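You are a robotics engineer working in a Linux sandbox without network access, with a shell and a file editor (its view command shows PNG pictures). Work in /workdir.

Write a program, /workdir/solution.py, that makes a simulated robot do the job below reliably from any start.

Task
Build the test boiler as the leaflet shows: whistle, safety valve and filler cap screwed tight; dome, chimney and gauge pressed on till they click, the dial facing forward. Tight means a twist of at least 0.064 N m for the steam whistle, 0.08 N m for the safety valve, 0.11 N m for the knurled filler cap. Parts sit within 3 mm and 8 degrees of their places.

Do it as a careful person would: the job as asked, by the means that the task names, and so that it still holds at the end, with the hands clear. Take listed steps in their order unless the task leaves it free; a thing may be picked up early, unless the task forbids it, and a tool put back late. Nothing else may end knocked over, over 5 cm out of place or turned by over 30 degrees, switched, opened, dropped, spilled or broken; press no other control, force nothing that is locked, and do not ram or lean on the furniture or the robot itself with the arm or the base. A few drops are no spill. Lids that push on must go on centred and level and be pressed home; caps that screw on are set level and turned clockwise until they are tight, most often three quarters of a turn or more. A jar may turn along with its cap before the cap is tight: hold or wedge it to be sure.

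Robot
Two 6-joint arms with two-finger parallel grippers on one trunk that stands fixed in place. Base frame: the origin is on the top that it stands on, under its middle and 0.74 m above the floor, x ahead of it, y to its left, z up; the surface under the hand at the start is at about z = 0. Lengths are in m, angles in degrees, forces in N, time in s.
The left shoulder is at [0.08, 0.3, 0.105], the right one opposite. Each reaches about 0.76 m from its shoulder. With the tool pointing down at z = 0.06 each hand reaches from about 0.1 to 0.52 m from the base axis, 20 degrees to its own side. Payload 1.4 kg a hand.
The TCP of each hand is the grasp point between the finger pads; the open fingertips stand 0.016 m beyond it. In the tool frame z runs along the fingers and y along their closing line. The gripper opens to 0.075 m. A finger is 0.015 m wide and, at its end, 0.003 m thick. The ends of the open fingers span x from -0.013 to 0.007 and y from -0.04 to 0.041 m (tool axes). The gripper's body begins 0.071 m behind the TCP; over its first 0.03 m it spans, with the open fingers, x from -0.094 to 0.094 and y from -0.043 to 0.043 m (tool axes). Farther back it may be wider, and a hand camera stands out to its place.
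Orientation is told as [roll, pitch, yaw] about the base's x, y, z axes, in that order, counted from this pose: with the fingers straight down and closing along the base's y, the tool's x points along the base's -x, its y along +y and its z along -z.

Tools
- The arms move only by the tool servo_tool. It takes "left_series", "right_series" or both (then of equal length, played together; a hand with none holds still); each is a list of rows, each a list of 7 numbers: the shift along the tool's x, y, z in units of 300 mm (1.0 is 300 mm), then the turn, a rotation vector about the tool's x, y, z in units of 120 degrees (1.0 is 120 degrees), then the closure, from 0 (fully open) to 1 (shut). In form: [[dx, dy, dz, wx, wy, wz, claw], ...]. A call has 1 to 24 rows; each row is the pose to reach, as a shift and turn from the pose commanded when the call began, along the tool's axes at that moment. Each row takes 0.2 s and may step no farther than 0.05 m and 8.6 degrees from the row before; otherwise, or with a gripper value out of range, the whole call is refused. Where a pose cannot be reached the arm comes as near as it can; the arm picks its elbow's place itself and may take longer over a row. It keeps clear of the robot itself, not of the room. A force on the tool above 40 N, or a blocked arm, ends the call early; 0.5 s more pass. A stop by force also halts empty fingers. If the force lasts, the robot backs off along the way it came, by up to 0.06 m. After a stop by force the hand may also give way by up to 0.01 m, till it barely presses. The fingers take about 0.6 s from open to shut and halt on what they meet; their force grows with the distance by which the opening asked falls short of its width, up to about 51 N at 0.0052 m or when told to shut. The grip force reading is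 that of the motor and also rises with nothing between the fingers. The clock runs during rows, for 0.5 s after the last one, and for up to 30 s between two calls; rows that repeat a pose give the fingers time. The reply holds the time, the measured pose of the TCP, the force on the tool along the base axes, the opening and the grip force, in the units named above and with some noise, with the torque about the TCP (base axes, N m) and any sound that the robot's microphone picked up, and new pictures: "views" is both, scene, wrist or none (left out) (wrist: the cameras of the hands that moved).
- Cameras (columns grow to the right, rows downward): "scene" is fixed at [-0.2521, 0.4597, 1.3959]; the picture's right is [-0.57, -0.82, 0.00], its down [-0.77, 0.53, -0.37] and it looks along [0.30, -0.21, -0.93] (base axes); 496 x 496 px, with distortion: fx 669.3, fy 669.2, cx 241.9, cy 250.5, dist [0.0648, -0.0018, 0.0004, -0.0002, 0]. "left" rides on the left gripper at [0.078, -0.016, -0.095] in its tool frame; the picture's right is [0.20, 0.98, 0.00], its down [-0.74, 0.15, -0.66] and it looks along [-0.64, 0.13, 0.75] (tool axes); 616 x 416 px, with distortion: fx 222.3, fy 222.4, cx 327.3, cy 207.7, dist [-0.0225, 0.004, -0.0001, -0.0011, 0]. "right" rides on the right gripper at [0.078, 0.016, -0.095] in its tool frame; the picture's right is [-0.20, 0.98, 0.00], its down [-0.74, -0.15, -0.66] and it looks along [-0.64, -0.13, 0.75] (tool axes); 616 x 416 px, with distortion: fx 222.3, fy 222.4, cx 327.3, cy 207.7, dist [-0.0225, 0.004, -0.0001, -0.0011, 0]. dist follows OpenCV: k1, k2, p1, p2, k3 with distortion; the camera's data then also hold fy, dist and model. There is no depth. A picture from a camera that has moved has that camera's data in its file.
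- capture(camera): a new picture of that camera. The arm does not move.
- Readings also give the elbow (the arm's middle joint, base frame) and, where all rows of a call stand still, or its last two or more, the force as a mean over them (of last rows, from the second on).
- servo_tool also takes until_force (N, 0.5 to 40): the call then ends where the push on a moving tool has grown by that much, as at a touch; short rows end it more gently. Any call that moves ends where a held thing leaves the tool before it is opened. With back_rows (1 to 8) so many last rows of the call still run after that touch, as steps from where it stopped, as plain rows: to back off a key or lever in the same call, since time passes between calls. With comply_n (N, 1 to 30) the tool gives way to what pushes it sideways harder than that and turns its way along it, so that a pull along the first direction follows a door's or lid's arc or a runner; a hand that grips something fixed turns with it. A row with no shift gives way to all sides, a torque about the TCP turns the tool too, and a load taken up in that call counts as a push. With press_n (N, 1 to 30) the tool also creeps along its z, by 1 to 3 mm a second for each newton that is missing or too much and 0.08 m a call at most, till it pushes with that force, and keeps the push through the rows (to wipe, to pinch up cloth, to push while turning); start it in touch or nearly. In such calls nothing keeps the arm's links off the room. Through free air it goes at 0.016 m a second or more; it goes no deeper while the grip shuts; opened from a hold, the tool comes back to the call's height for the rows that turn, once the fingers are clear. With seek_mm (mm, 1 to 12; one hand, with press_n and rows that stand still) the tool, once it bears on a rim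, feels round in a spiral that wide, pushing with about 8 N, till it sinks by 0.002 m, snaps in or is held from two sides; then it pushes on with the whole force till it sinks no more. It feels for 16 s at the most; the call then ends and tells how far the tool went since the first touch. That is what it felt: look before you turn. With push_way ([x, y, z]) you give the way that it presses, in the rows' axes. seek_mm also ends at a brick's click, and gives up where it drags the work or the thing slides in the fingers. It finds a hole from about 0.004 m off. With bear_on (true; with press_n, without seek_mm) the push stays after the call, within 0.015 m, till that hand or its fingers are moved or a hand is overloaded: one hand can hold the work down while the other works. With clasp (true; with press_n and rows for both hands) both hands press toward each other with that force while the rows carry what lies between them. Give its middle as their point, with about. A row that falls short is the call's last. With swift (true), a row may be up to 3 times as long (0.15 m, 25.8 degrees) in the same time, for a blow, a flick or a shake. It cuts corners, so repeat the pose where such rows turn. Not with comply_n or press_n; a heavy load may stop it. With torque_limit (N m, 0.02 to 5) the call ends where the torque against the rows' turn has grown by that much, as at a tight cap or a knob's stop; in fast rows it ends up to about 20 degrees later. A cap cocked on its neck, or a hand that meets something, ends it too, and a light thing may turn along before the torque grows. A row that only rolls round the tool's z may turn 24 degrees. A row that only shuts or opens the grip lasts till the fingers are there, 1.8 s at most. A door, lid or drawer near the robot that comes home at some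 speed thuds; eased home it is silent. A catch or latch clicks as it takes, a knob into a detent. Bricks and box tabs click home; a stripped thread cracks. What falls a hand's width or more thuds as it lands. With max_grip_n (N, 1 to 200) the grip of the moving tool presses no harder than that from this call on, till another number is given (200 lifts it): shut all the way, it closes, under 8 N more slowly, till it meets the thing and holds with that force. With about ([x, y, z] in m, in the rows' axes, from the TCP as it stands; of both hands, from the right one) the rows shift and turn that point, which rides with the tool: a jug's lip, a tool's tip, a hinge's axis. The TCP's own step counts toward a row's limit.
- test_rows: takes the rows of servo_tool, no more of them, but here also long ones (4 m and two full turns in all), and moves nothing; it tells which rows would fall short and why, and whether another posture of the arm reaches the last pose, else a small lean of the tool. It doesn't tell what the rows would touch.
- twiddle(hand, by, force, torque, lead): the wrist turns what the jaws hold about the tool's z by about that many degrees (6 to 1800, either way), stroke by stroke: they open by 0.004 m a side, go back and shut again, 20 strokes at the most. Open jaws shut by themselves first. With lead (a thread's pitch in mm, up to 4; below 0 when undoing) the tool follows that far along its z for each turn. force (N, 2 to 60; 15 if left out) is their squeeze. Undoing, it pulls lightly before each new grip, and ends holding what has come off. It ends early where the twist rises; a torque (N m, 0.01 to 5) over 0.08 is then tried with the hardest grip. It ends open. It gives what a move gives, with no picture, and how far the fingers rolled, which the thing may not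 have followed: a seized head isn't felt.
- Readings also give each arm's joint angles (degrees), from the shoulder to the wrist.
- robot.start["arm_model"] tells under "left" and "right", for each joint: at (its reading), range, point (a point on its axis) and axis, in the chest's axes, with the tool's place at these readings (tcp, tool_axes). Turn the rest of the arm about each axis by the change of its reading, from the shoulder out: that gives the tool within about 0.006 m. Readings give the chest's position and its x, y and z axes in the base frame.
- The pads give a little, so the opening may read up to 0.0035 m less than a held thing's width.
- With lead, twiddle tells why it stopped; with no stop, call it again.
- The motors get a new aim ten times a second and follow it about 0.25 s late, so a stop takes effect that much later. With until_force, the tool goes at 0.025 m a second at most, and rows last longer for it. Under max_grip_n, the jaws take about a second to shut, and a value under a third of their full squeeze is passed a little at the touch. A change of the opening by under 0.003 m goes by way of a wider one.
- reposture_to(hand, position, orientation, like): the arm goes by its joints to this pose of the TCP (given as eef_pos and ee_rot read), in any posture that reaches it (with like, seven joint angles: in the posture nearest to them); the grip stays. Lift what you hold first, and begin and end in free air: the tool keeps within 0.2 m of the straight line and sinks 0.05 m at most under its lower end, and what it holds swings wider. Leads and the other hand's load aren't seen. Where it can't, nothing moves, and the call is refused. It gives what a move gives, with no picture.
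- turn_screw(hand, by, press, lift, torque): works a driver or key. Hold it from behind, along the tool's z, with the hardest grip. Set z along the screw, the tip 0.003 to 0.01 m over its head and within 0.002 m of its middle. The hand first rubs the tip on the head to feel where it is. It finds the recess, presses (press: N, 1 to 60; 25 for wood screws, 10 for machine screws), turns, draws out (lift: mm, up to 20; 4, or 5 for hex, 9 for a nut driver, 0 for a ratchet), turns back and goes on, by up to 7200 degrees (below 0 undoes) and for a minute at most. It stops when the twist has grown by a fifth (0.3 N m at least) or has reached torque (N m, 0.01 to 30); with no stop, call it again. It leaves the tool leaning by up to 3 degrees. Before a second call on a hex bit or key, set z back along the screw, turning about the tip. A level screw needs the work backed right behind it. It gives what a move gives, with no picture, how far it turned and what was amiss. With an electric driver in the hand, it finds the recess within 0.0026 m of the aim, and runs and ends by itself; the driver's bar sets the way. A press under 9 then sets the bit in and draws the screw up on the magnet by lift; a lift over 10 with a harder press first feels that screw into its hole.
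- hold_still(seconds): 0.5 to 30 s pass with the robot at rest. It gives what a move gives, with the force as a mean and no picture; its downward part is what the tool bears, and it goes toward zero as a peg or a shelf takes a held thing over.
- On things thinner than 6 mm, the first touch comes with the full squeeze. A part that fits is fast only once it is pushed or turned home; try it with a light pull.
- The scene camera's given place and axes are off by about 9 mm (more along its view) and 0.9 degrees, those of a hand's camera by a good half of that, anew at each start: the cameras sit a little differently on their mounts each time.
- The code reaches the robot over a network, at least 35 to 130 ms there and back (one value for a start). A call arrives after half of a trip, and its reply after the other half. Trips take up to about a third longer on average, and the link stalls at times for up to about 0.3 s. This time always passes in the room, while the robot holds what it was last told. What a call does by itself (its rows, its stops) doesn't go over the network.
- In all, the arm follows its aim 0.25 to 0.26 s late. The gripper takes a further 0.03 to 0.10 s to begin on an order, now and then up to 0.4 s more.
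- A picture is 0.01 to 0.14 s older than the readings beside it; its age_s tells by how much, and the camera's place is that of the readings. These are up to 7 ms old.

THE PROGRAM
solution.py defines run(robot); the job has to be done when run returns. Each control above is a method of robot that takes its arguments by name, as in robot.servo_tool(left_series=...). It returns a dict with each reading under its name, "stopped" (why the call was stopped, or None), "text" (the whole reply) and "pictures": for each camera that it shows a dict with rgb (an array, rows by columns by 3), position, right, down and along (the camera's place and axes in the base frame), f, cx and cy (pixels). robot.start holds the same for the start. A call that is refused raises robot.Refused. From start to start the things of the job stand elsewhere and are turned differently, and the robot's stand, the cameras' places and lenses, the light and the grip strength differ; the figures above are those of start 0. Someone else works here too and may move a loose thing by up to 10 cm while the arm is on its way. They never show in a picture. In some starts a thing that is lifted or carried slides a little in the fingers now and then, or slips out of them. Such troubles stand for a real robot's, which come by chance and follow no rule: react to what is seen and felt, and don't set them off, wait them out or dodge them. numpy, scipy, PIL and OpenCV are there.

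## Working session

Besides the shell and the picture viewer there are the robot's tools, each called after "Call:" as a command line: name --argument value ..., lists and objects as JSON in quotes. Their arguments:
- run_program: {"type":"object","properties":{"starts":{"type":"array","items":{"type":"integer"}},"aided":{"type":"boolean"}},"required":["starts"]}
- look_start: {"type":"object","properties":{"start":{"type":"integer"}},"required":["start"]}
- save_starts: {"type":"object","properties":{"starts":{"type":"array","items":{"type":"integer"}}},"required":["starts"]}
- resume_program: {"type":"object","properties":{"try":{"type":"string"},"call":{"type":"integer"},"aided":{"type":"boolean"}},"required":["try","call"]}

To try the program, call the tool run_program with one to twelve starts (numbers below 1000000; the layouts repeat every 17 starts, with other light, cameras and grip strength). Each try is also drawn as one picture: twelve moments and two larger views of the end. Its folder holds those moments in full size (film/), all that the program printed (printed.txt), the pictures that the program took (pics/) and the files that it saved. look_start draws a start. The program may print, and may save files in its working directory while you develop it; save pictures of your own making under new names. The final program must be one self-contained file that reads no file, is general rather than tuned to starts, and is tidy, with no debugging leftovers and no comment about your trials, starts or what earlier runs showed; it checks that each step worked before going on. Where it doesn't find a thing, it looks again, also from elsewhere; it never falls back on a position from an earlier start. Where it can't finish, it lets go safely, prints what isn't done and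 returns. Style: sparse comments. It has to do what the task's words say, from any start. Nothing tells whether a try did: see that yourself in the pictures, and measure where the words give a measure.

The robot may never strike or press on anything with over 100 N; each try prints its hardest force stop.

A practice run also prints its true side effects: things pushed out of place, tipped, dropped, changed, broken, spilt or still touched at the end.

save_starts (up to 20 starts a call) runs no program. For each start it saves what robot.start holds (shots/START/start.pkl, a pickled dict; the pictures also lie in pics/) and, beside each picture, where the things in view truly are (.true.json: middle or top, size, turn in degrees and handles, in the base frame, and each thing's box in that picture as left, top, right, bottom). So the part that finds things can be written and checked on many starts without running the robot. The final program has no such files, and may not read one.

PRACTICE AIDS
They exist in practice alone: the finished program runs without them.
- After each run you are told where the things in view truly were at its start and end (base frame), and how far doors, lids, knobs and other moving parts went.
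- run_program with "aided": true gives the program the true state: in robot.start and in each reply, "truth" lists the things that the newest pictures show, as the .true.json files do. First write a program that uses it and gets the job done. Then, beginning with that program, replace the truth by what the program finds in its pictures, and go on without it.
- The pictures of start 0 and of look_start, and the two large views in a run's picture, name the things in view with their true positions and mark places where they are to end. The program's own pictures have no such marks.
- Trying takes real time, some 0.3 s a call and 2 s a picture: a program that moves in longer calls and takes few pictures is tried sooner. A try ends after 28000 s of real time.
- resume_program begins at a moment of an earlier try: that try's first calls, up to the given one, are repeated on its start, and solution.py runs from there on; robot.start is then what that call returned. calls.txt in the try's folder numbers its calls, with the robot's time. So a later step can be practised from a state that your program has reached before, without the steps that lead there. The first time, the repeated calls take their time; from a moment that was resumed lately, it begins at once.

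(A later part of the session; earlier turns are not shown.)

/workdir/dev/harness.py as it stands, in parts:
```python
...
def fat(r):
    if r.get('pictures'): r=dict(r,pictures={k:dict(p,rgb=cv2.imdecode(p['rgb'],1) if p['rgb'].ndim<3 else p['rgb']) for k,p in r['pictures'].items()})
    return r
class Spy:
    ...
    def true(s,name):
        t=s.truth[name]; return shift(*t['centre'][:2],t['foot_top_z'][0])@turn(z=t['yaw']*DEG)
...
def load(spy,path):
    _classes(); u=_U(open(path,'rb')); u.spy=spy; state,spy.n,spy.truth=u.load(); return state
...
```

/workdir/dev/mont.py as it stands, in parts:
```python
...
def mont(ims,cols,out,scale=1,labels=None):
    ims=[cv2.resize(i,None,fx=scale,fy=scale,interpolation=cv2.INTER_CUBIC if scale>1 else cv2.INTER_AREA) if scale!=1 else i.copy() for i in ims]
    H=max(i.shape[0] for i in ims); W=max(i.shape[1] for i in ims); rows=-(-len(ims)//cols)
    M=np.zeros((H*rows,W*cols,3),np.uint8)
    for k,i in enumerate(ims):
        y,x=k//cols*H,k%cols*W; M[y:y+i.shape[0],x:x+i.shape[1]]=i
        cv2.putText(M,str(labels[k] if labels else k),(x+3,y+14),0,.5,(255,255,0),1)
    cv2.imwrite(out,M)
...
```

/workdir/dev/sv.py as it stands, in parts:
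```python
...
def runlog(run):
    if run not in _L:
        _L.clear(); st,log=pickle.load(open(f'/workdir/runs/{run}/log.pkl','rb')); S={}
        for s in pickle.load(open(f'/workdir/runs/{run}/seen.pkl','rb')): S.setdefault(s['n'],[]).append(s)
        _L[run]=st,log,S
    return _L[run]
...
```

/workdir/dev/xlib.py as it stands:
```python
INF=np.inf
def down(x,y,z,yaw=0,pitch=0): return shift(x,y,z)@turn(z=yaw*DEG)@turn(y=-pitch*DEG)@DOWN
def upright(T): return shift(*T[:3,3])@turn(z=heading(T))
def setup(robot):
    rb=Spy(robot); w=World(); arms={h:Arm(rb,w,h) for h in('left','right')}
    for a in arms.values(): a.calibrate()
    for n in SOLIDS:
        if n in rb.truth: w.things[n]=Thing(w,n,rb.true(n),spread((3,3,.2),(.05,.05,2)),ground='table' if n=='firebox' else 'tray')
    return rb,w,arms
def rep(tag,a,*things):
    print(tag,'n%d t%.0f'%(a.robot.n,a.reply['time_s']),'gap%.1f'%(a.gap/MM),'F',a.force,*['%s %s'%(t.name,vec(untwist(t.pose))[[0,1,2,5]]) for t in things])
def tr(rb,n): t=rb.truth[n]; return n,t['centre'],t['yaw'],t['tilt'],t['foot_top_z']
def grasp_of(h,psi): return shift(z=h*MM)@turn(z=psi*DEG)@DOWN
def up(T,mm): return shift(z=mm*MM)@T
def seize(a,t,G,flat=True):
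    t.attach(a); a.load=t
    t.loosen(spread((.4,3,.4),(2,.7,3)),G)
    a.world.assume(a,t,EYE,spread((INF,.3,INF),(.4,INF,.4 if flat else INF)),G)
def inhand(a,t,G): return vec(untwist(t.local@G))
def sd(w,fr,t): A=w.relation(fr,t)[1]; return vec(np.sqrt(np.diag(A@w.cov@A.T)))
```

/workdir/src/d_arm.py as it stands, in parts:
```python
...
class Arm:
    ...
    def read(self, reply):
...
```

```bash
cd /workdir; cat dev/harness.py dev/x12.py dev/x13.py dev/dry.py dev/off.py dev/sv.py dev/d.sh dev/rp.py
```

```text
# ---- dev harness
import pickle, time, sys
np.set_printoptions(suppress=True,linewidth=200,precision=2)
NAMES={'ceramic burner':'burner','copper boiler barrel':'barrel','steam whistle':'whistle','safety valve':'valve','knurled filler cap':'cap','brass steam dome':'dome','black chimney':'chimney','pressure gauge':'gauge','boiler firebox':'firebox','boiler leaflet':'leaflet'}
def vec(v): return (np.asarray(v)/spread(1,1)).round(2)
def slim(r,dt):
    r=dict(r,real=dt)
    if r.get('pictures'): r['pictures']={k:dict(p,rgb=cv2.imencode('.jpg',p['rgb'],[cv2.IMWRITE_JPEG_QUALITY,97,cv2.IMWRITE_JPEG_SAMPLING_FACTOR,cv2.IMWRITE_JPEG_SAMPLING_FACTOR_444])[1]) for k,p in r['pictures'].items()}
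    return r
def fat(r):
    if r.get('pictures'): r=dict(r,pictures={k:dict(p,rgb=cv2.imdecode(p['rgb'],1) if p['rgb'].ndim<3 else p['rgb']) for k,p in r['pictures'].items()})
    return r
class Spy:
    def __init__(s,robot):
        s.robot=robot; s.start=robot.start; s.Refused=robot.Refused; s.n=0; s.log=[]; s.truth={}; s.note(robot.start); s.tag=''
    def note(s,r):
        for t in r.get('truth') or []:
            s.truth[NAMES.get(t['name'],t['name'])]=t
    def __getattr__(s,k):
        if k.startswith('__'): raise AttributeError(k)
        f=getattr(s.robot,k)
        def call(**kw):
            t0=time.time(); r=f(**kw); s.n+=1; s.note(r); s.log.append((k,kw,slim(r,time.time()-t0),s.tag)); return r
        return call
    def true(s,name):
        t=s.truth[name]; return shift(*t['centre'][:2],t['foot_top_z'][0])@turn(z=t['yaw']*DEG)
    def dump(s): pickle.dump((s.start,s.log),open('log.pkl','wb')); pickle.dump(SEEN,open('seen.pkl','wb'))
def overlay(arm,name=None,s=3,crop=None,gamma=.7):
    pic=arm.picture; view=inv(arm.camera.pose); items=[(t.shape,view@t.pose) for t in arm.world.things.values()]+[(arm.fingers(),inv(arm.camera.local))]
    im=cv2.resize((255*(pic.rgb[...,::-1]/255.)**gamma).astype(np.uint8),None,fx=s,fy=s,interpolation=cv2.INTER_CUBIC)
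    for k,(m,T) in enumerate(items):
        o=Outline(pic,m,T,items[:k]+items[k+1:])
        for p in ((o.pixels[::2]+.5)*s-.5).round().astype(int): im[p[1]:p[1]+1+(s>3),p[0]:p[0]+1+(s>3)]=(0,255,0)
    if crop: im=im[crop[2]*s:crop[3]*s,crop[0]*s:crop[1]*s]
    if name: cv2.imwrite(name+'.png',im)
    return im
def fs(fits): return ' '.join('[%.2f n%d s%.1f%s]'%(f.score,f.count,getattr(f,'surprise',-1),(' g%.2f'%f.gain if hasattr(f,'gain') else '')+(' JOLT' if f.jolted else '')+('' if f.good else ' BAD')) for f in fits)
class _P(pickle.Pickler):
    def persistent_id(s,o): return 'spy' if isinstance(o,Spy) else None
class _U(pickle.Unpickler):
    def persistent_load(s,k): return s.spy
def _classes():
    import types
    m=sys.modules.setdefault('solmod',types.ModuleType('solmod'))
    for k,v in list(globals().items()):
        if isinstance(v,type) and v.__module__ in (globals().get('__name__'),'builtins','solmod') and v.__name__==k and k not in ('Spy','_P','_U','Fake','Rb','P','Playback'):
            v.__module__='solmod'; setattr(m,k,v)
def save(spy,state,name):
    flush()
    try: _classes(); _P(open(name+'.ck','wb')).dump((state,spy.n,spy.truth)); LINES.append('checkpoint %s call %d'%(name,spy.n))
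    except Exception as e: LINES.append('no checkpoint %r'%e)
def load(spy,path):
    _classes(); u=_U(open(path,'rb')); u.spy=spy; state,spy.n,spy.truth=u.load(); return state
LINES=[]
def dbg(who,*a):
    arm=who if isinstance(who,Arm) else getattr(who,'arm',None)
    head='n%d t%.0f %s g%.1f F%s'%(arm.robot.n,arm.reply['time_s'],arm.name[0],arm.gap/MM,arm.force.round().astype(int)) if arm else ''
    LINES.append(' '.join(map(str,(head,)+a)))
    if arm: arm.robot.tag=a[0]
def flush(): open('dbg.txt','w').write('\n'.join(LINES)+'\n')
def truly(rb,*ns): dbg(None,'TRUE',*['%s %s yaw %s tilt %s z %s |'%(n,rb.truth[n]['centre'],rb.truth[n]['yaw'],rb.truth[n]['tilt'],rb.truth[n]['foot_top_z']) for n in ns])
def aided_things(rb,job):
    w=job.world
    for n in SOLIDS:
        if n in rb.truth: w.things[n]=Thing(w,n,rb.true(n),spread((3,3,.2),(.05,.05,2)),ground='table' if n in('firebox','leaflet') else 'tray')
    job.works=[w.things['firebox']]
def aided_job(robot):
    rb=Spy(robot); job=Job(rb); aided_things(rb,job)
    return rb,job
def tru(s):
    rb=s.arm.robot; t=rb.truth.get(s.thing.name); b=rb.truth.get('firebox')
    if not t or not b: return ''
    B=shift(*b['centre'][:2],0)@turn(z=b['yaw']*DEG); seat=B@(PARTS[1].seat if s.part.base=='barrel' else EYE)@s.part.seat@turn(z=s.spin); mid=s.thing.shape.bounds.mean(0)
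    est=apply(s.thing.pose,mid)
    if norm(est-apply(seat,mid))<.06: est=apply(seat@inv(s.seat()),est)
    return 'err%s tilt%d'%(((est-t['centre'])/MM).round(1),t['tilt'])
def extra(r):
    return [l for l in r['text'].split('\n') if not l.startswith(('left_','right_','chest','time_s','left joints','right joints','head pan','stops so far'))]
VIEWS=[]
_spot=World.spot
def _spy_spot(self,picture,camera,thing,extras=(),**kw):
    fit=_spot(self,picture,camera,thing,extras,**kw); view=inv(camera.pose)
    VIEWS.append(dict(pic=picture,name=thing.name,T=fit.T,Tf=view@thing.pose,cam=camera.pose,ground=thing.ground,score=fit.score,n=camera.parent.robot.n if camera.parent else 0,held=isinstance(thing.parent,Arm),
        others=[(t.shape,view@t.pose) for t in self.things.values() if t is not thing]+list(extras)))
    return fit
SEEN=[]
def _rec_spot(self,picture,camera,thing,extras=()):
    fit=_spot(self,picture,camera,thing,extras); view=inv(camera.pose); a=camera.parent
    if a is not None and hasattr(a.robot,'n'):
        SEEN.append(dict(n=a.robot.n,arm=a.name,name=thing.name,T=fit.T,score=fit.score,cam=camera.pose,local=camera.local,gap=a.gap,q=a.q,slack=a.slack,ground=thing.ground,swell=thing.swell.value,
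            held=isinstance(thing.parent,Arm),poses={t.name:view@t.pose for t in self.things.values()},parents={t.name:t.parent and t.parent.name for t in self.things.values()}))
    return fit
World.spot=_rec_spot
#END HARNESS
def run(robot):
    t0=time.time(); rb=Spy(robot); job=Job(rb)
    try:
        job.survey(); aided_things(rb,job); save(rb,(job,None),'surveyed')
        for part in PARTS:
            s=None
            try:
                s=job.plan(part); dbg(s,'PLAN',part.name,vec(untwist(s.grasp)),s.spin/DEG,'real %.0f'%(time.time()-t0))
                s.carry_out()
            except Trouble as e:
                print('trouble',e); dbg(None,'TROUBLE',e)
                if s:
                    a=s.arm; a.look(); rb.capture(camera='scene'); truly(rb,part.name,'firebox')
                    if a.load and a.gap<a.held-5*MM: a.load=None; a.push=np.zeros(3); s.thing.forget(shift(5,5,0),spread(1,1))
                    if a.load: s.put_back()
                    job.leave(a)
                if part.name=='barrel': break
        job.park()
    except Trouble as e: print('trouble',e)
    finally: rb.dump(); flush(); print('real %.0f cpu %.0f'%(time.time()-t0,time.process_time()))
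def run(robot):
    rb=Spy(robot); job=Job(rb); lines=[]; rng=np.random.default_rng(int(abs(robot.start['left_wrist_force'][0]*977+robot.start['right_eef_pos'][0]*1e5)))
    try:
        for arm in job.arms:
            for x,y,z,hd in((.22,.3,.14,0),(.22,.3,.14,45),(.22,.3,.135,80),(.2,.24,.14,20),(.165,.153,.145,0),(.165,.04,.155,0),(.2,.17,.15,-50)):
                q=arm.posture(shift(x,y*arm.outward,z)@turn(z=hd*DEG*arm.outward)@DOWN)
                if q is None: dbg(arm,'no posture',x,y); continue
                job.travel(arm,q); arm.look()
        rb.capture(camera='scene')
        job.travel(arm,arm.posture(arm.stance(0,.2,.14)))
        sp=Space(arm,.03); t0=time.time()
        while len(lines)<130 and time.time()-t0<400:
            gauge=rng.random()<.5
            R=turn(z=rng.uniform(-15,15)*DEG)@turn(x=rng.uniform(5,42)*DEG)@DOWN@turn(y=rng.uniform(-22,25)*DEG) if gauge else turn(z=rng.uniform(-100,100)*DEG)@turn(x=rng.uniform(-20,20)*DEG)@DOWN@turn(y=rng.uniform(-25,25)*DEG)
            y,z=(rng.uniform(-.335,-.31),rng.uniform(.075,.12)) if gauge else (rng.uniform(-.42,-.18),rng.uniform(.02,.15))
            qs=[]; q=None
            for x in np.arange(.26,.06,-.002):
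                T=shift(x,y,z)@R; q=arm.posture(T,.5*DEG) if q is None else arm.chain.inverse(T,q,.5*DEG)
                if q is None:
                    if qs: break
                    if x<.2: break
                    continue
                own=sp.own_room(q)
                if own<.024: qs.append(q)
                if len(qs)==23: break
            if len(qs)<8: continue
            arm.opening=rng.choice([.075,.03,.012]); first=arm.chain.inverse(shift(.03)@arm.chain.forward(qs[0])[0],qs[0],-.1)
            if first is None: continue
            lines.append((np.array([first]+qs),arm.opening,robot.test_rows(**arm.series([first]+qs))['text']))
    except Trouble as e: print('trouble',e)
    finally: rb.dump(); flush(); pickle.dump(lines,open('lines.pkl','wb')); print(len(lines))
# ideal robot stub: checks the built program for reach and python errors (no real pictures)
import sys,pickle,copy,os,json,types,numpy as np
exec(open('/workdir/solution.py').read())
CUR={}
_init=Step.__init__
def _i(s,*a,**k): _init(s,*a,**k); CUR.update(step=s,strokes=0)
Step.__init__=_i
World.spot=lambda s,*a,**k: types.SimpleNamespace(score=.5,count=100,surprise=1,jolted=False,good=True)
Arm.orient=lambda s,t:t.spin(.3)
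_stroke=Step.stroke
def _s(s,a):
    _stroke(s,a); CUR['strokes']+=a; return .4 if CUR['strokes']>1440*DEG else .05
Step.stroke=_s
_lg=Step.let_go
def _l(s):
    s.arm.push=np.array([0,0,s.part.weight]); s.arm.move(s.target(0),free=False); _lg(s)
Step.let_go=_l
_dip=Step.dip
def _d(s,aside,*a):
    _dip(s,aside,*a)
    if aside[1]>.003: s.arm.move(s.target(s.part.depth-.0005,aside),free=False); return 0.
    s.arm.move(s.target(s.part.depth-.004,aside),free=False); return -.004
Step.dip=_d
Arm.strain=lambda s,q:np.zeros(6)
save=lambda *a:None
class Rb:
    Refused=Exception
    def __init__(s,i):
        d='/workdir/shots/%s/'%i; s.start=pickle.load(open(d+'start.pkl','rb')); T={}
        for f in('scene','left','right'):
            for t in json.load(open(d+'pics/000_%s.true.json'%f))['things']: T[t['name']]=t
        s.start['truth']=list(T.values()); s.r=copy.deepcopy(s.start); del s.r['pictures']; s.k={h:Chain(s.start,h) for h in('left','right')}
        s.aim={h:np.array(s.r[h+'_joint angles'])[s.k[h].real]*DEG for h in s.k}; s.q=copy.deepcopy(s.aim); s.pics=0
    def servo_tool(s,**kw):
        for h,k in s.k.items():
            if h+'_series' in kw:
                T=k.forward(s.aim[h])[0]; assert len(kw[h+'_series'])<=24
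                for row in kw[h+'_series']:
                    q=k.inverse(T@twist(np.array(row[:6])*spread(300,120)),s.aim[h]); assert q is not None; s.aim[h]=q; s.q[h]=np.clip(s.q[h],q-DRAG,q+DRAG)
                T=k.forward(s.q[h])[0]; r=s.r; r[h+'_eef_pos']=T[:3,3].round(4); r[h+'_ee_rot']=Rotation.from_matrix((T@DOWN)[:3,:3]).as_euler('xyz',degrees=True).round(1)
                q=np.zeros(7); q[k.real]=(s.q[h]/DEG).round(1); r[h+'_joint angles']=q; r[h+'_finger_gap']=.075*(1-row[6]) if row[6]<1 else CUR['step'].width-MM
                r['time_s']+=.5+.2*len(kw[h+'_series']); r['text']='heard: snap'; r['stopped']=None
        return dict(s.r)
    def capture(s,camera):
        if camera=='scene': return {}
        p=dict(s.start['pictures'][camera]); p['rgb']=p['rgb']*0; s.pics+=1; return dict(pictures={camera:p})
    def test_rows(s,**kw): return dict(text='ok')
os.chdir('/tmp')
for i in sys.argv[1:]:
    LINES.clear(); rb=Rb(i); run(rb); print(i,'dry ok t%.0f pics %d'%(rb.r['time_s'],rb.pics),[l.split(' F')[1].split('] ',1)[1] for l in LINES if 'corner [' in l or 'sweep' in l],'|',[l for l in LINES if 'PLAN' in l][-1][:60])
exec(open('/workdir/dev/t1.py').read().split("if __name__")[0])
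import json
def offline(i):
    d='/workdir/shots/%s/'%i; st=pickle.load(open(d+'start.pkl','rb')); T={}
    for f in('scene','left','right'):
        for t in json.load(open(d+'pics/000_%s.true.json'%f))['things']: T[t['name']]=t
    st['truth']=list(T.values()); return aided_job(Fake(st))
# seen viewer: pictures of a run with the filter's poses as recorded in seen.pkl
exec(open('/workdir/dev/sfit.py').read())
_L={}
def runlog(run):
    if run not in _L:
        _L.clear(); st,log=pickle.load(open(f'/workdir/runs/{run}/log.pkl','rb')); S={}
        for s in pickle.load(open(f'/workdir/runs/{run}/seen.pkl','rb')): S.setdefault(s['n'],[]).append(s)
        _L[run]=st,log,S
    return _L[run]
def picture(run,n):
    st,log,S=runlog(run); k,kw,r,tag=log[n-1]; p=Picture(fat(r)['pictures'][kw['camera']]); p.hidden[305:]=kw['camera']!='scene'; return p
def show(run,n,s=3,crop=(0,616,0,310),dots=True,gamma=.7):
    st,log,S=runlog(run); pic=picture(run,n)
    im=cv2.resize((255*(pic.rgb[...,::-1]/255.)**gamma).astype(np.uint8),None,fx=s,fy=s,interpolation=cv2.INTER_CUBIC)
    if dots and n in S:
        v=S[n][-1]; items=[(SHAPES[k],T) for k,T in v['poses'].items()]+[(Shape(finger_solids(v['gap']/MM)),inv(v['local']))]
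        fit={w['name']:w['T'] for w in S[n]}
        for k,(name,(m,T)) in enumerate(zip(list(v['poses'])+['f'],items)):
            o=Outline(pic,m,fit.get(name,T),items[:k]+items[k+1:])
            for p in ((o.pixels[::2]+.5)*s-.5).round().astype(int): im[p[1]:p[1]+1+(s>3),p[0]:p[0]+1+(s>3)]=(0,255,0)
    return im[crop[2]*s:crop[3]*s,crop[0]*s:crop[1]*s]
#!/bin/bash
# d.sh RUN FROM_PATTERN TO_PATTERN [exclude]
sed -e 's/  */ /g; s/\[ /[/g' /workdir/runs/$1/dbg.txt | sed -n "/$2/,/$3/p" | grep -v -E "${4:-travelled|align|checkpoint}" | cut -c1-${W:-175}
# replays the filter over a whole run with the present source; reports the held part's error over its seat
exec(open('/workdir/dev/sv.py').read())
import os
def replay(run,sound=False,hook=None):
    st,log,S=runlog(run); rb=Spy(Fake(st)); job=Job(rb); w=job.world; steps={}; out=[]; P_={p.name:p for p in PARTS}
    for n in P_:
        f=f'/workdir/runs/{run}/{n}_held.ck'
        if os.path.exists(f): steps[n]=load(Spy(Fake(st)),f)[1]
    for k,(call,kw,r,tag) in enumerate(log):
        rb.note(r); rb.n=n=k+1
        if call=='servo_tool':
            a=job.arms[0 if 'left_series' in kw else 1]; q=a.q; a.read(r); a.slack=np.clip(a.slack+(a.q-q)/BACKLASH,-1,1)
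        if call!='capture' or n not in S: continue
        if not job.things: aided_things(rb,job)
        a=job.arms[kw['camera']=='right']; a.slack=S[n][0]['slack']; a.picture=picture(run,n); a.extras=[(a.fingers(),inv(a.camera.local))]
        for name,par in S[n][0]['parents'].items():
            t=job.things.get(name)
            if name not in steps: continue
            o=steps[name]; part=P_[name]
            if par in('left','right') and not isinstance(t.parent,Arm):
                if part.torque: t.spin(wrap(heading(inv(t.pose)@a.camera.pose@S[n][0]['poses'][name])))
                t.attach(a); t.jolt=None; t.loosen(np.where(o.side.play<ANY,spread(3,2.5),spread(.3,.5)),o.contact); w.assume(a,t,inv(o.grasp)@o.contact,o.side.play,o.contact); t.fresh=True
            elif par in('barrel','firebox') and t.parent is not job.things[par]:
                t.jolt=None; t.steady=False; t.ground='wood'; t.forget(part.seat@turn(z=o.spin),spread((.4,.4,.15),(.1,.1,.2)),job.things[par])
            elif par is None and isinstance(t.parent,Arm): t.attach(None); t.loosen(spread(5,5))
        for v in S[n]:
            t=job.things[v['name']]
            if v['name'] in('whistle','valve','cap') and not v['held'] and not t.parent:
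                t.spin(wrap(heading(inv(t.pose)@a.camera.pose@v['T'])))
            if not v['held'] and not t.parent and v['name']!='firebox' and not hasattr(t,'once'): t.jolt=doubts(SHOVE); t.once=1
            fit=a.spot(t)
            if getattr(t,'fresh',0): t.fresh=False; t.steady=True
            if v['held'] and len(S[n])>1 and v['name'] in rb.truth:
                part=P_[t.name]; b=rb.truth['firebox']; B=shift(*b['centre'][:2],0)@turn(z=b['yaw']*DEG); seat=B@(PARTS[1].seat if part.base=='barrel' else EYE)@part.seat
                mid=t.shape.bounds.mean(0); mid[2]=rb.truth[t.name]['size'][2]/2; est=apply(seat@inv(job.things[part.base].pose@part.seat)@t.pose,mid)
                e=(est-rb.truth[t.name]['centre'])/MM; R=level(a.pose@DOWN)[:3,:3]
                out.append((t.name,n,e@R,(est-seat[:3,3])[2]/MM-mid[2]/MM,fit.score))
                if hook: hook(job,a,t,n,fit)
    return out
if __name__=='__main__' and sys.argv[1:] and sys.argv[1][0]=='0':
    for run in sys.argv[1:]:
        out=replay(run); line=run[-2:]
        for name in('burner','barrel','whistle','valve','cap','dome','chimney','gauge'):
            E=np.array([o[2] for o in out if o[0]==name][:8])
            if len(E): line+=' %s%s'%(name[:3],np.median(E,0).round(1))
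        print(line,flush=True)
```

```bash
cd /workdir; cat dev/t1.py dev/sfit.py dev/mont.py dev/ed.py; ls runs | tail -50; ls runs/031_start62; python3 - <<'E'
import json
d=json.load(open('shots/0/pics/000_scene.true.json'))
for t in d['things']: print(t)
E
```

```text
import sys; exec(''.join(open(f).read() for f in sorted(__import__('glob').glob('/workdir/src/[a-z]_*.py')))+open('/workdir/dev/harness.py').read())
sys.path.insert(0,'/workdir/dev'); from mont import *
class Fake:
    Refused=Exception
    def __init__(s,st): s.start=st
if __name__=='__main__':
  _,fp=pickle.load(open('/workdir/dev/fing_fit.pkl','rb'))
  for i in range(0,12):
    rb=Fake(pickle.load(open(f'/workdir/shots/{i}/start.pkl','rb'))); w=World()
    for h in('left','right'):
        t=time.time(); a=Arm(rb,w,h); f=a.calibrate(); print(i,h,fs([f]),vec(between(a.camera.local,inv(fp[i,h]['T']))),vec(np.sqrt(np.diag(w.cov)[a.camera.slot])),round(time.time()-t,2))
exec(open('/workdir/dev/an.py').read())
class P(dict):
    __getattr__=dict.__getitem__
def sfit(build,p0,views,free=None,widths=(2,1.5,1,.8,.7,.7),sd=2.):
    """views: dict(pic,T,ground,others,[prior sd6],[arg]); pose per view free"""
    p=dict(p0); free=list(p0 if free is None else free); nf=len(free)
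    for width in widths:
        terms=[]; cache={}
        for v in views:
            a=v.get('arg',())
            if a not in cache:
                m=Shape(build(P(p),*a)); cache[a]=m,[(Shape(build(P({**p,k:p[k]+1e-3}),*a),m.counts).points-m.points)/1e-3 for k in free]
            m,dX=cache[a]; v['shape']=m; v.setdefault('T0',v['T'])
            o=Outline(v['pic'],m,v['T'],v.get('others',()),v['ground']); at,w=o.peaks(int(2*width+2))
            Js=np.stack([((v['pic'].project(apply(v['T'],o.points+d[o.index]*1e-2))-o.pixels)*o.across).sum(1)/1e-2 for d in dX],1)
            terms.append((at,w,np.c_[Js,np.einsum('nij,ni->nj',o.flow(),o.across)]))
        N=nf+6*len(views); x=np.zeros(N)
        pw=np.concatenate([[1/sd**2]*nf]+[1/v.get('prior',spread(10,3))**2 for v in views]); x0=np.concatenate([[p[k]-p0[k] for k in free]]+[between(v['T0'],v['T']) for v in views])
        for it in range(5):
            H=np.diag(pw); b=-pw*x0
            for j,(at,w,J) in enumerate(terms):
                ix=np.r_[:nf,nf+6*j:nf+6*j+6]; r,hit=pull(at,w,J@x[ix],width); k=hit/(hit+.15)*.3/min(width,2)**2
                H[np.ix_(ix,ix)]+=J.T@(J*k[:,None]); b[ix]+=J.T@(k*r); views[j]['score']=hit.mean()
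            x=np.linalg.solve(H,b)
        for j,k in enumerate(free): p[k]+=x[j]
        for j,v in enumerate(views): v['T']=v['T']@twist(x[nf+6*j:nf+6*j+6])
    err=np.sqrt(np.diag(np.linalg.inv(H))[:nf])
    print(', '.join('%s=%.2f'%(k,p[k])+('(%.1f)'%e if e>.25 else '') for k,e in zip(free,err))); print('scores',np.array([v['score'] for v in views]))
    return p
def draw(v,s=4,pad=10,gamma=.7,dots=True):
    pic=v['pic']; o=Outline(pic,v['shape'],v['T'],v.get('others',()),v['ground'])
    im=cv2.resize((255*(pic.rgb[...,::-1]/255.)**gamma).astype(np.uint8),None,fx=s,fy=s,interpolation=cv2.INTER_CUBIC)
    if dots:
        for p in ((o.pixels[::2]+.5)*s-.5).round().astype(int): im[p[1]:p[1]+2,p[0]:p[0]+2]=(0,255,0)
    lo=np.maximum(o.pixels.min(0)-pad,0).astype(int)*s; hi=(o.pixels.max(0)+pad).astype(int)*s
    return im[lo[1]:hi[1],lo[0]:hi[0]]
def replay(run,fn,state=None):
    """feeds a log's readings and pictures to a fresh filter; fn(arm,k,tag,world,truth) at each picture"""
    st,log=pickle.load(open(f'/workdir/runs/{run}/log.pkl','rb')); rb,w,arms=state or setup(Fake(st))
    for k,(name,kw,r,tag) in enumerate(log):
        rb.note(r)
        if name=='capture':
            a=arms[kw['camera']]; a.picture=Picture(r['pictures'][a.name]); a.picture.hidden[305:]=True; fn(a,k+1,tag,w,rb)
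        elif 'left_ee_rot' in r:
            for a in arms.values():
                q=a.q; a.read(r); a.slack=np.clip(a.slack+(a.q-q)/BACKLASH,-1,1)
    return w,arms
exec(open('/workdir/dev/xlib.py').read())
import cv2,numpy as np
def mont(ims,cols,out,scale=1,labels=None):
    ims=[cv2.resize(i,None,fx=scale,fy=scale,interpolation=cv2.INTER_CUBIC if scale>1 else cv2.INTER_AREA) if scale!=1 else i.copy() for i in ims]
    H=max(i.shape[0] for i in ims); W=max(i.shape[1] for i in ims); rows=-(-len(ims)//cols)
    M=np.zeros((H*rows,W*cols,3),np.uint8)
    for k,i in enumerate(ims):
        y,x=k//cols*H,k%cols*W; M[y:y+i.shape[0],x:x+i.shape[1]]=i
        cv2.putText(M,str(labels[k] if labels else k),(x+3,y+14),0,.5,(255,255,0),1)
    cv2.imwrite(out,M)
def zoom(rgb,x0,x1,y0,y1,s=3,gamma=1.,grid=20):
    im=(255*(rgb[y0:y1,x0:x1,::-1]/255.)**gamma).astype(np.uint8)
    im=cv2.resize(im,None,fx=s,fy=s,interpolation=cv2.INTER_CUBIC)
    if grid:
      for x in range(-(-x0//grid)*grid,x1,grid):
        cv2.putText(im,str(x),(int((x-x0+.5)*s)-10,im.shape[0]-3),0,.35,(0,255,255))
        for y in range(-(-y0//grid)*grid,y1,grid): cv2.circle(im,(int((x-x0+.5)*s),int((y-y0+.5)*s)),1,(0,255,0),-1)
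      for y in range(-(-y0//grid)*grid,y1,grid): cv2.putText(im,str(y),(0,int((y-y0+.5)*s)+4),0,.35,(0,255,255))
    return im
def sub(f,a,b):
    f='/workdir/'+f; s=open(f).read(); assert s.count(a)==1,(f,a,s.count(a)); open(f,'w').write(s.replace(a,b))
def cut(f,a,b,new):
    f='/workdir/'+f; s=open(f).read(); assert s.count(a)==1,(f,a,s.count(a)); i=s.index(a); j=s.index(b,i+1) if b else len(s); open(f,'w').write(s[:i]+new+s[j:])
015_start5
016_start0
017_start0
018_start17
019_start0
020_start0
020_start5
021_start0
022_start0
023_start0
024_start0
024_start5
025_start0
025_start11
025_start13
025_start2
025_start5
025_start8
026_start34
026_start35
026_start37
026_start39
026_start41
026_start44
026_start48
026_start50
027_start34
027_start44
029_start34
029_start44
030_start52
030_start54
030_start55
030_start56
030_start57
030_start58
030_start60
030_start61
031_start62
031_start63
031_start64
031_start65
031_start66
031_start67
031_start68
031_start69
031_start70
031_start71
031_start73
031_start75
calls.txt
dbg.txt
film
film.png
lines.pkl
log.pkl
pics
printed.txt
seen.pkl
solution.py
{'name': 'ceramic burner', 'centre': [0.133, 0.445, 0.012], 'size': [0.054, 0.03, 0.016], 'yaw': -90.0, 'tilt': 0, 'foot_top_z': [0.004, 0.02], 'box': [125, 329, 154, 355]}
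{'name': 'copper boiler barrel', 'centre': [0.207, 0.495, 0.042], 'size': [0.21, 0.057, 0.076], 'yaw': -90.0, 'tilt': 0, 'foot_top_z': [0.004, 0.08], 'box': [47, 286, 148, 363]}
{'name': 'steam whistle', 'centre': [0.141, -0.021, 0.024], 'size': [0.014, 0.016, 0.039], 'yaw': -95.0, 'tilt': 0, 'foot_top_z': [0.004, 0.043], 'box': [309, 216, 316, 229]}
{'name': 'safety valve', 'centre': [0.136, -0.087, 0.02], 'size': [0.016, 0.018, 0.032], 'yaw': -95.0, 'tilt': 0, 'foot_top_z': [0.004, 0.036], 'box': [332, 203, 340, 216]}
{'name': 'knurled filler cap', 'centre': [0.131, -0.153, 0.014], 'size': [0.022, 0.022, 0.019], 'yaw': -95.0, 'tilt': 0, 'foot_top_z': [0.004, 0.023], 'box': [355, 191, 366, 203]}
{'name': 'brass steam dome', 'centre': [0.217, -0.027, 0.018], 'size': [0.03, 0.03, 0.028], 'yaw': -95.0, 'tilt': 0, 'foot_top_z': [0.004, 0.032], 'box': [287, 190, 301, 205]}
{'name': 'black chimney', 'centre': [0.211, -0.093, 0.04], 'size': [0.028, 0.028, 0.072], 'yaw': -95.0, 'tilt': 0, 'foot_top_z': [0.004, 0.076], 'box': [312, 167, 327, 192]}
{'name': 'pressure gauge', 'centre': [0.206, -0.159, 0.027], 'size': [0.032, 0.018, 0.045], 'yaw': -95.0, 'tilt': 0, 'foot_top_z': [0.004, 0.049], 'box': [336, 162, 350, 177]}
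{'name': 'boiler leaflet', 'centre': [0.427, 0.205, 0.133], 'size': [0.42, 0.193, 0.265], 'yaw': -90.0, 'tilt': 0, 'foot_top_z': [0.0, 0.265], 'box': [37, 53, 258, 263]}
{'name': 'boiler firebox', 'centre': [0.185, 0.195, 0.03], 'size': [0.27, 0.104, 0.06], 'yaw': -90.0, 'tilt': 0, 'foot_top_z': [0.0, 0.06], 'box': [160, 211, 285, 312]}
{'name': 'shallow cream tray', 'centre': [0.175, 0.495, 0.007], 'size': [0.27, 0.17, 0.013], 'yaw': -90.0, 'tilt': 0, 'foot_top_z': [0.0, 0.013], 'box': [33, 274, 184, 410]}
{'name': 'shallow white tray', 'centre': [0.174, -0.09, 0.007], 'size': [0.22, 0.17, 0.013], 'yaw': -95.0, 'tilt': 0, 'foot_top_z': [0.0, 0.013], 'box': [267, 149, 387, 251]}
{'name': 'yellow duster', 'centre': [0.562, 0.524, 0.019], 'corners': [[0.485, 0.549, 0.007], [0.496, 0.428, 0.013], [0.647, 0.46, 0.019], [0.603, 0.625, 0.015]], 'top_z': 0.056, 'own_corners': [[0.654, 0.587, 0.015], [0.647, 0.48, 0.003], [0.454, 0.465, 0.005], [0.603, 0.625, 0.015]], 'lies_open': 0.3, 'box': [-14, 166, 62, 243]}
{'name': 'blue sock', 'centre': [0.4, 0.669, 0.003], 'corners': [[0.223, 0.717, 0.006], [0.233, 0.66, 0.005], [0.594, 0.684, 0.003], [0.557, 0.75, 0.006]], 'top_z': 0.01, 'own_corners': [[0.219, 0.713, 0.006], [0.394, 0.585, 0.002], [0.594, 0.684, 0.003], [0.557, 0.75, 0.006]], 'lies_open': 1.0, 'neck': [0.372, 0.681, 0.002], 'box': [-15, 258, 28, 383]}
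```

```bash
cd /workdir; export OMP_NUM_THREADS=1; cat > /tmp/v1.py <<'E'
exec(open('/workdir/dev/sv.py').read())
for run in sys.argv[1:]:
    st,log,S=runlog(run)
    ims=[st['pictures'][h]['rgb'][:310,:,::-1] for h in('left','right')]; lab=['L0','R0']
    for k,(c,kw,r,tag) in enumerate(log):
        if c=='capture' and kw['camera']!='scene': ims.append(fat(r)['pictures'][kw['camera']]['rgb'][:310,:,::-1]); lab.append(kw['camera'][0]+str(k+1))
    mont(ims,3,'/workdir/v/%s.png'%run,1,lab)
    tr={}
    for r in [st]+[l[2] for l in log]:
        for t in r.get('truth') or []: tr[t['name']]=t
    print(run,[(k,t['centre'][:2],t.get('yaw')) for k,t in tr.items()])
E
python3 /tmp/v1.py 031_start62 031_start63
```

```text
031_start62 [('ceramic burner', [0.133, 0.045], -90.0), ('copper boiler barrel', [0.207, 0.095], -90.0), ('steam whistle', [0.17, -0.434], -115.0), ('safety valve', [0.142, -0.493], -115.0), ('knurled filler cap', [0.114, -0.553], -115.0), ('brass steam dome', [0.239, -0.466], -115.0), ('black chimney', [0.211, -0.526], -115.0), ('pressure gauge', [0.183, -0.586], -115.0), ('blue sock', [0.4, 0.386], None), ('shallow white tray', [0.177, -0.51], -115.0), ('yellow duster', [0.562, 0.124], None), ('shallow cream tray', [0.175, 0.095], -90.0), ('boiler firebox', [0.185, -0.205], -90.0), ('boiler leaflet', [0.46, -0.241], -95.0)]
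031_start63 [('ceramic burner', [0.133, 0.045], -90.0), ('copper boiler barrel', [0.207, 0.095], -90.0), ('steam whistle', [0.153, -0.448], -102.0), ('safety valve', [0.139, -0.513], -102.0), ('knurled filler cap', [0.125, -0.577], -102.0), ('brass steam dome', [0.227, -0.464], -102.0), ('black chimney', [0.213, -0.528], -102.0), ('pressure gauge', [0.2, -0.593], -102.0), ('blue sock', [0.4, 0.386], None), ('shallow white tray', [0.176, -0.52], -102.0), ('yellow duster', [0.562, 0.124], None), ('shallow cream tray', [0.175, 0.095], -90.0), ('boiler firebox', [0.185, -0.205], -90.0), ('boiler leaflet', [0.429, -0.244], -90.0)]
```

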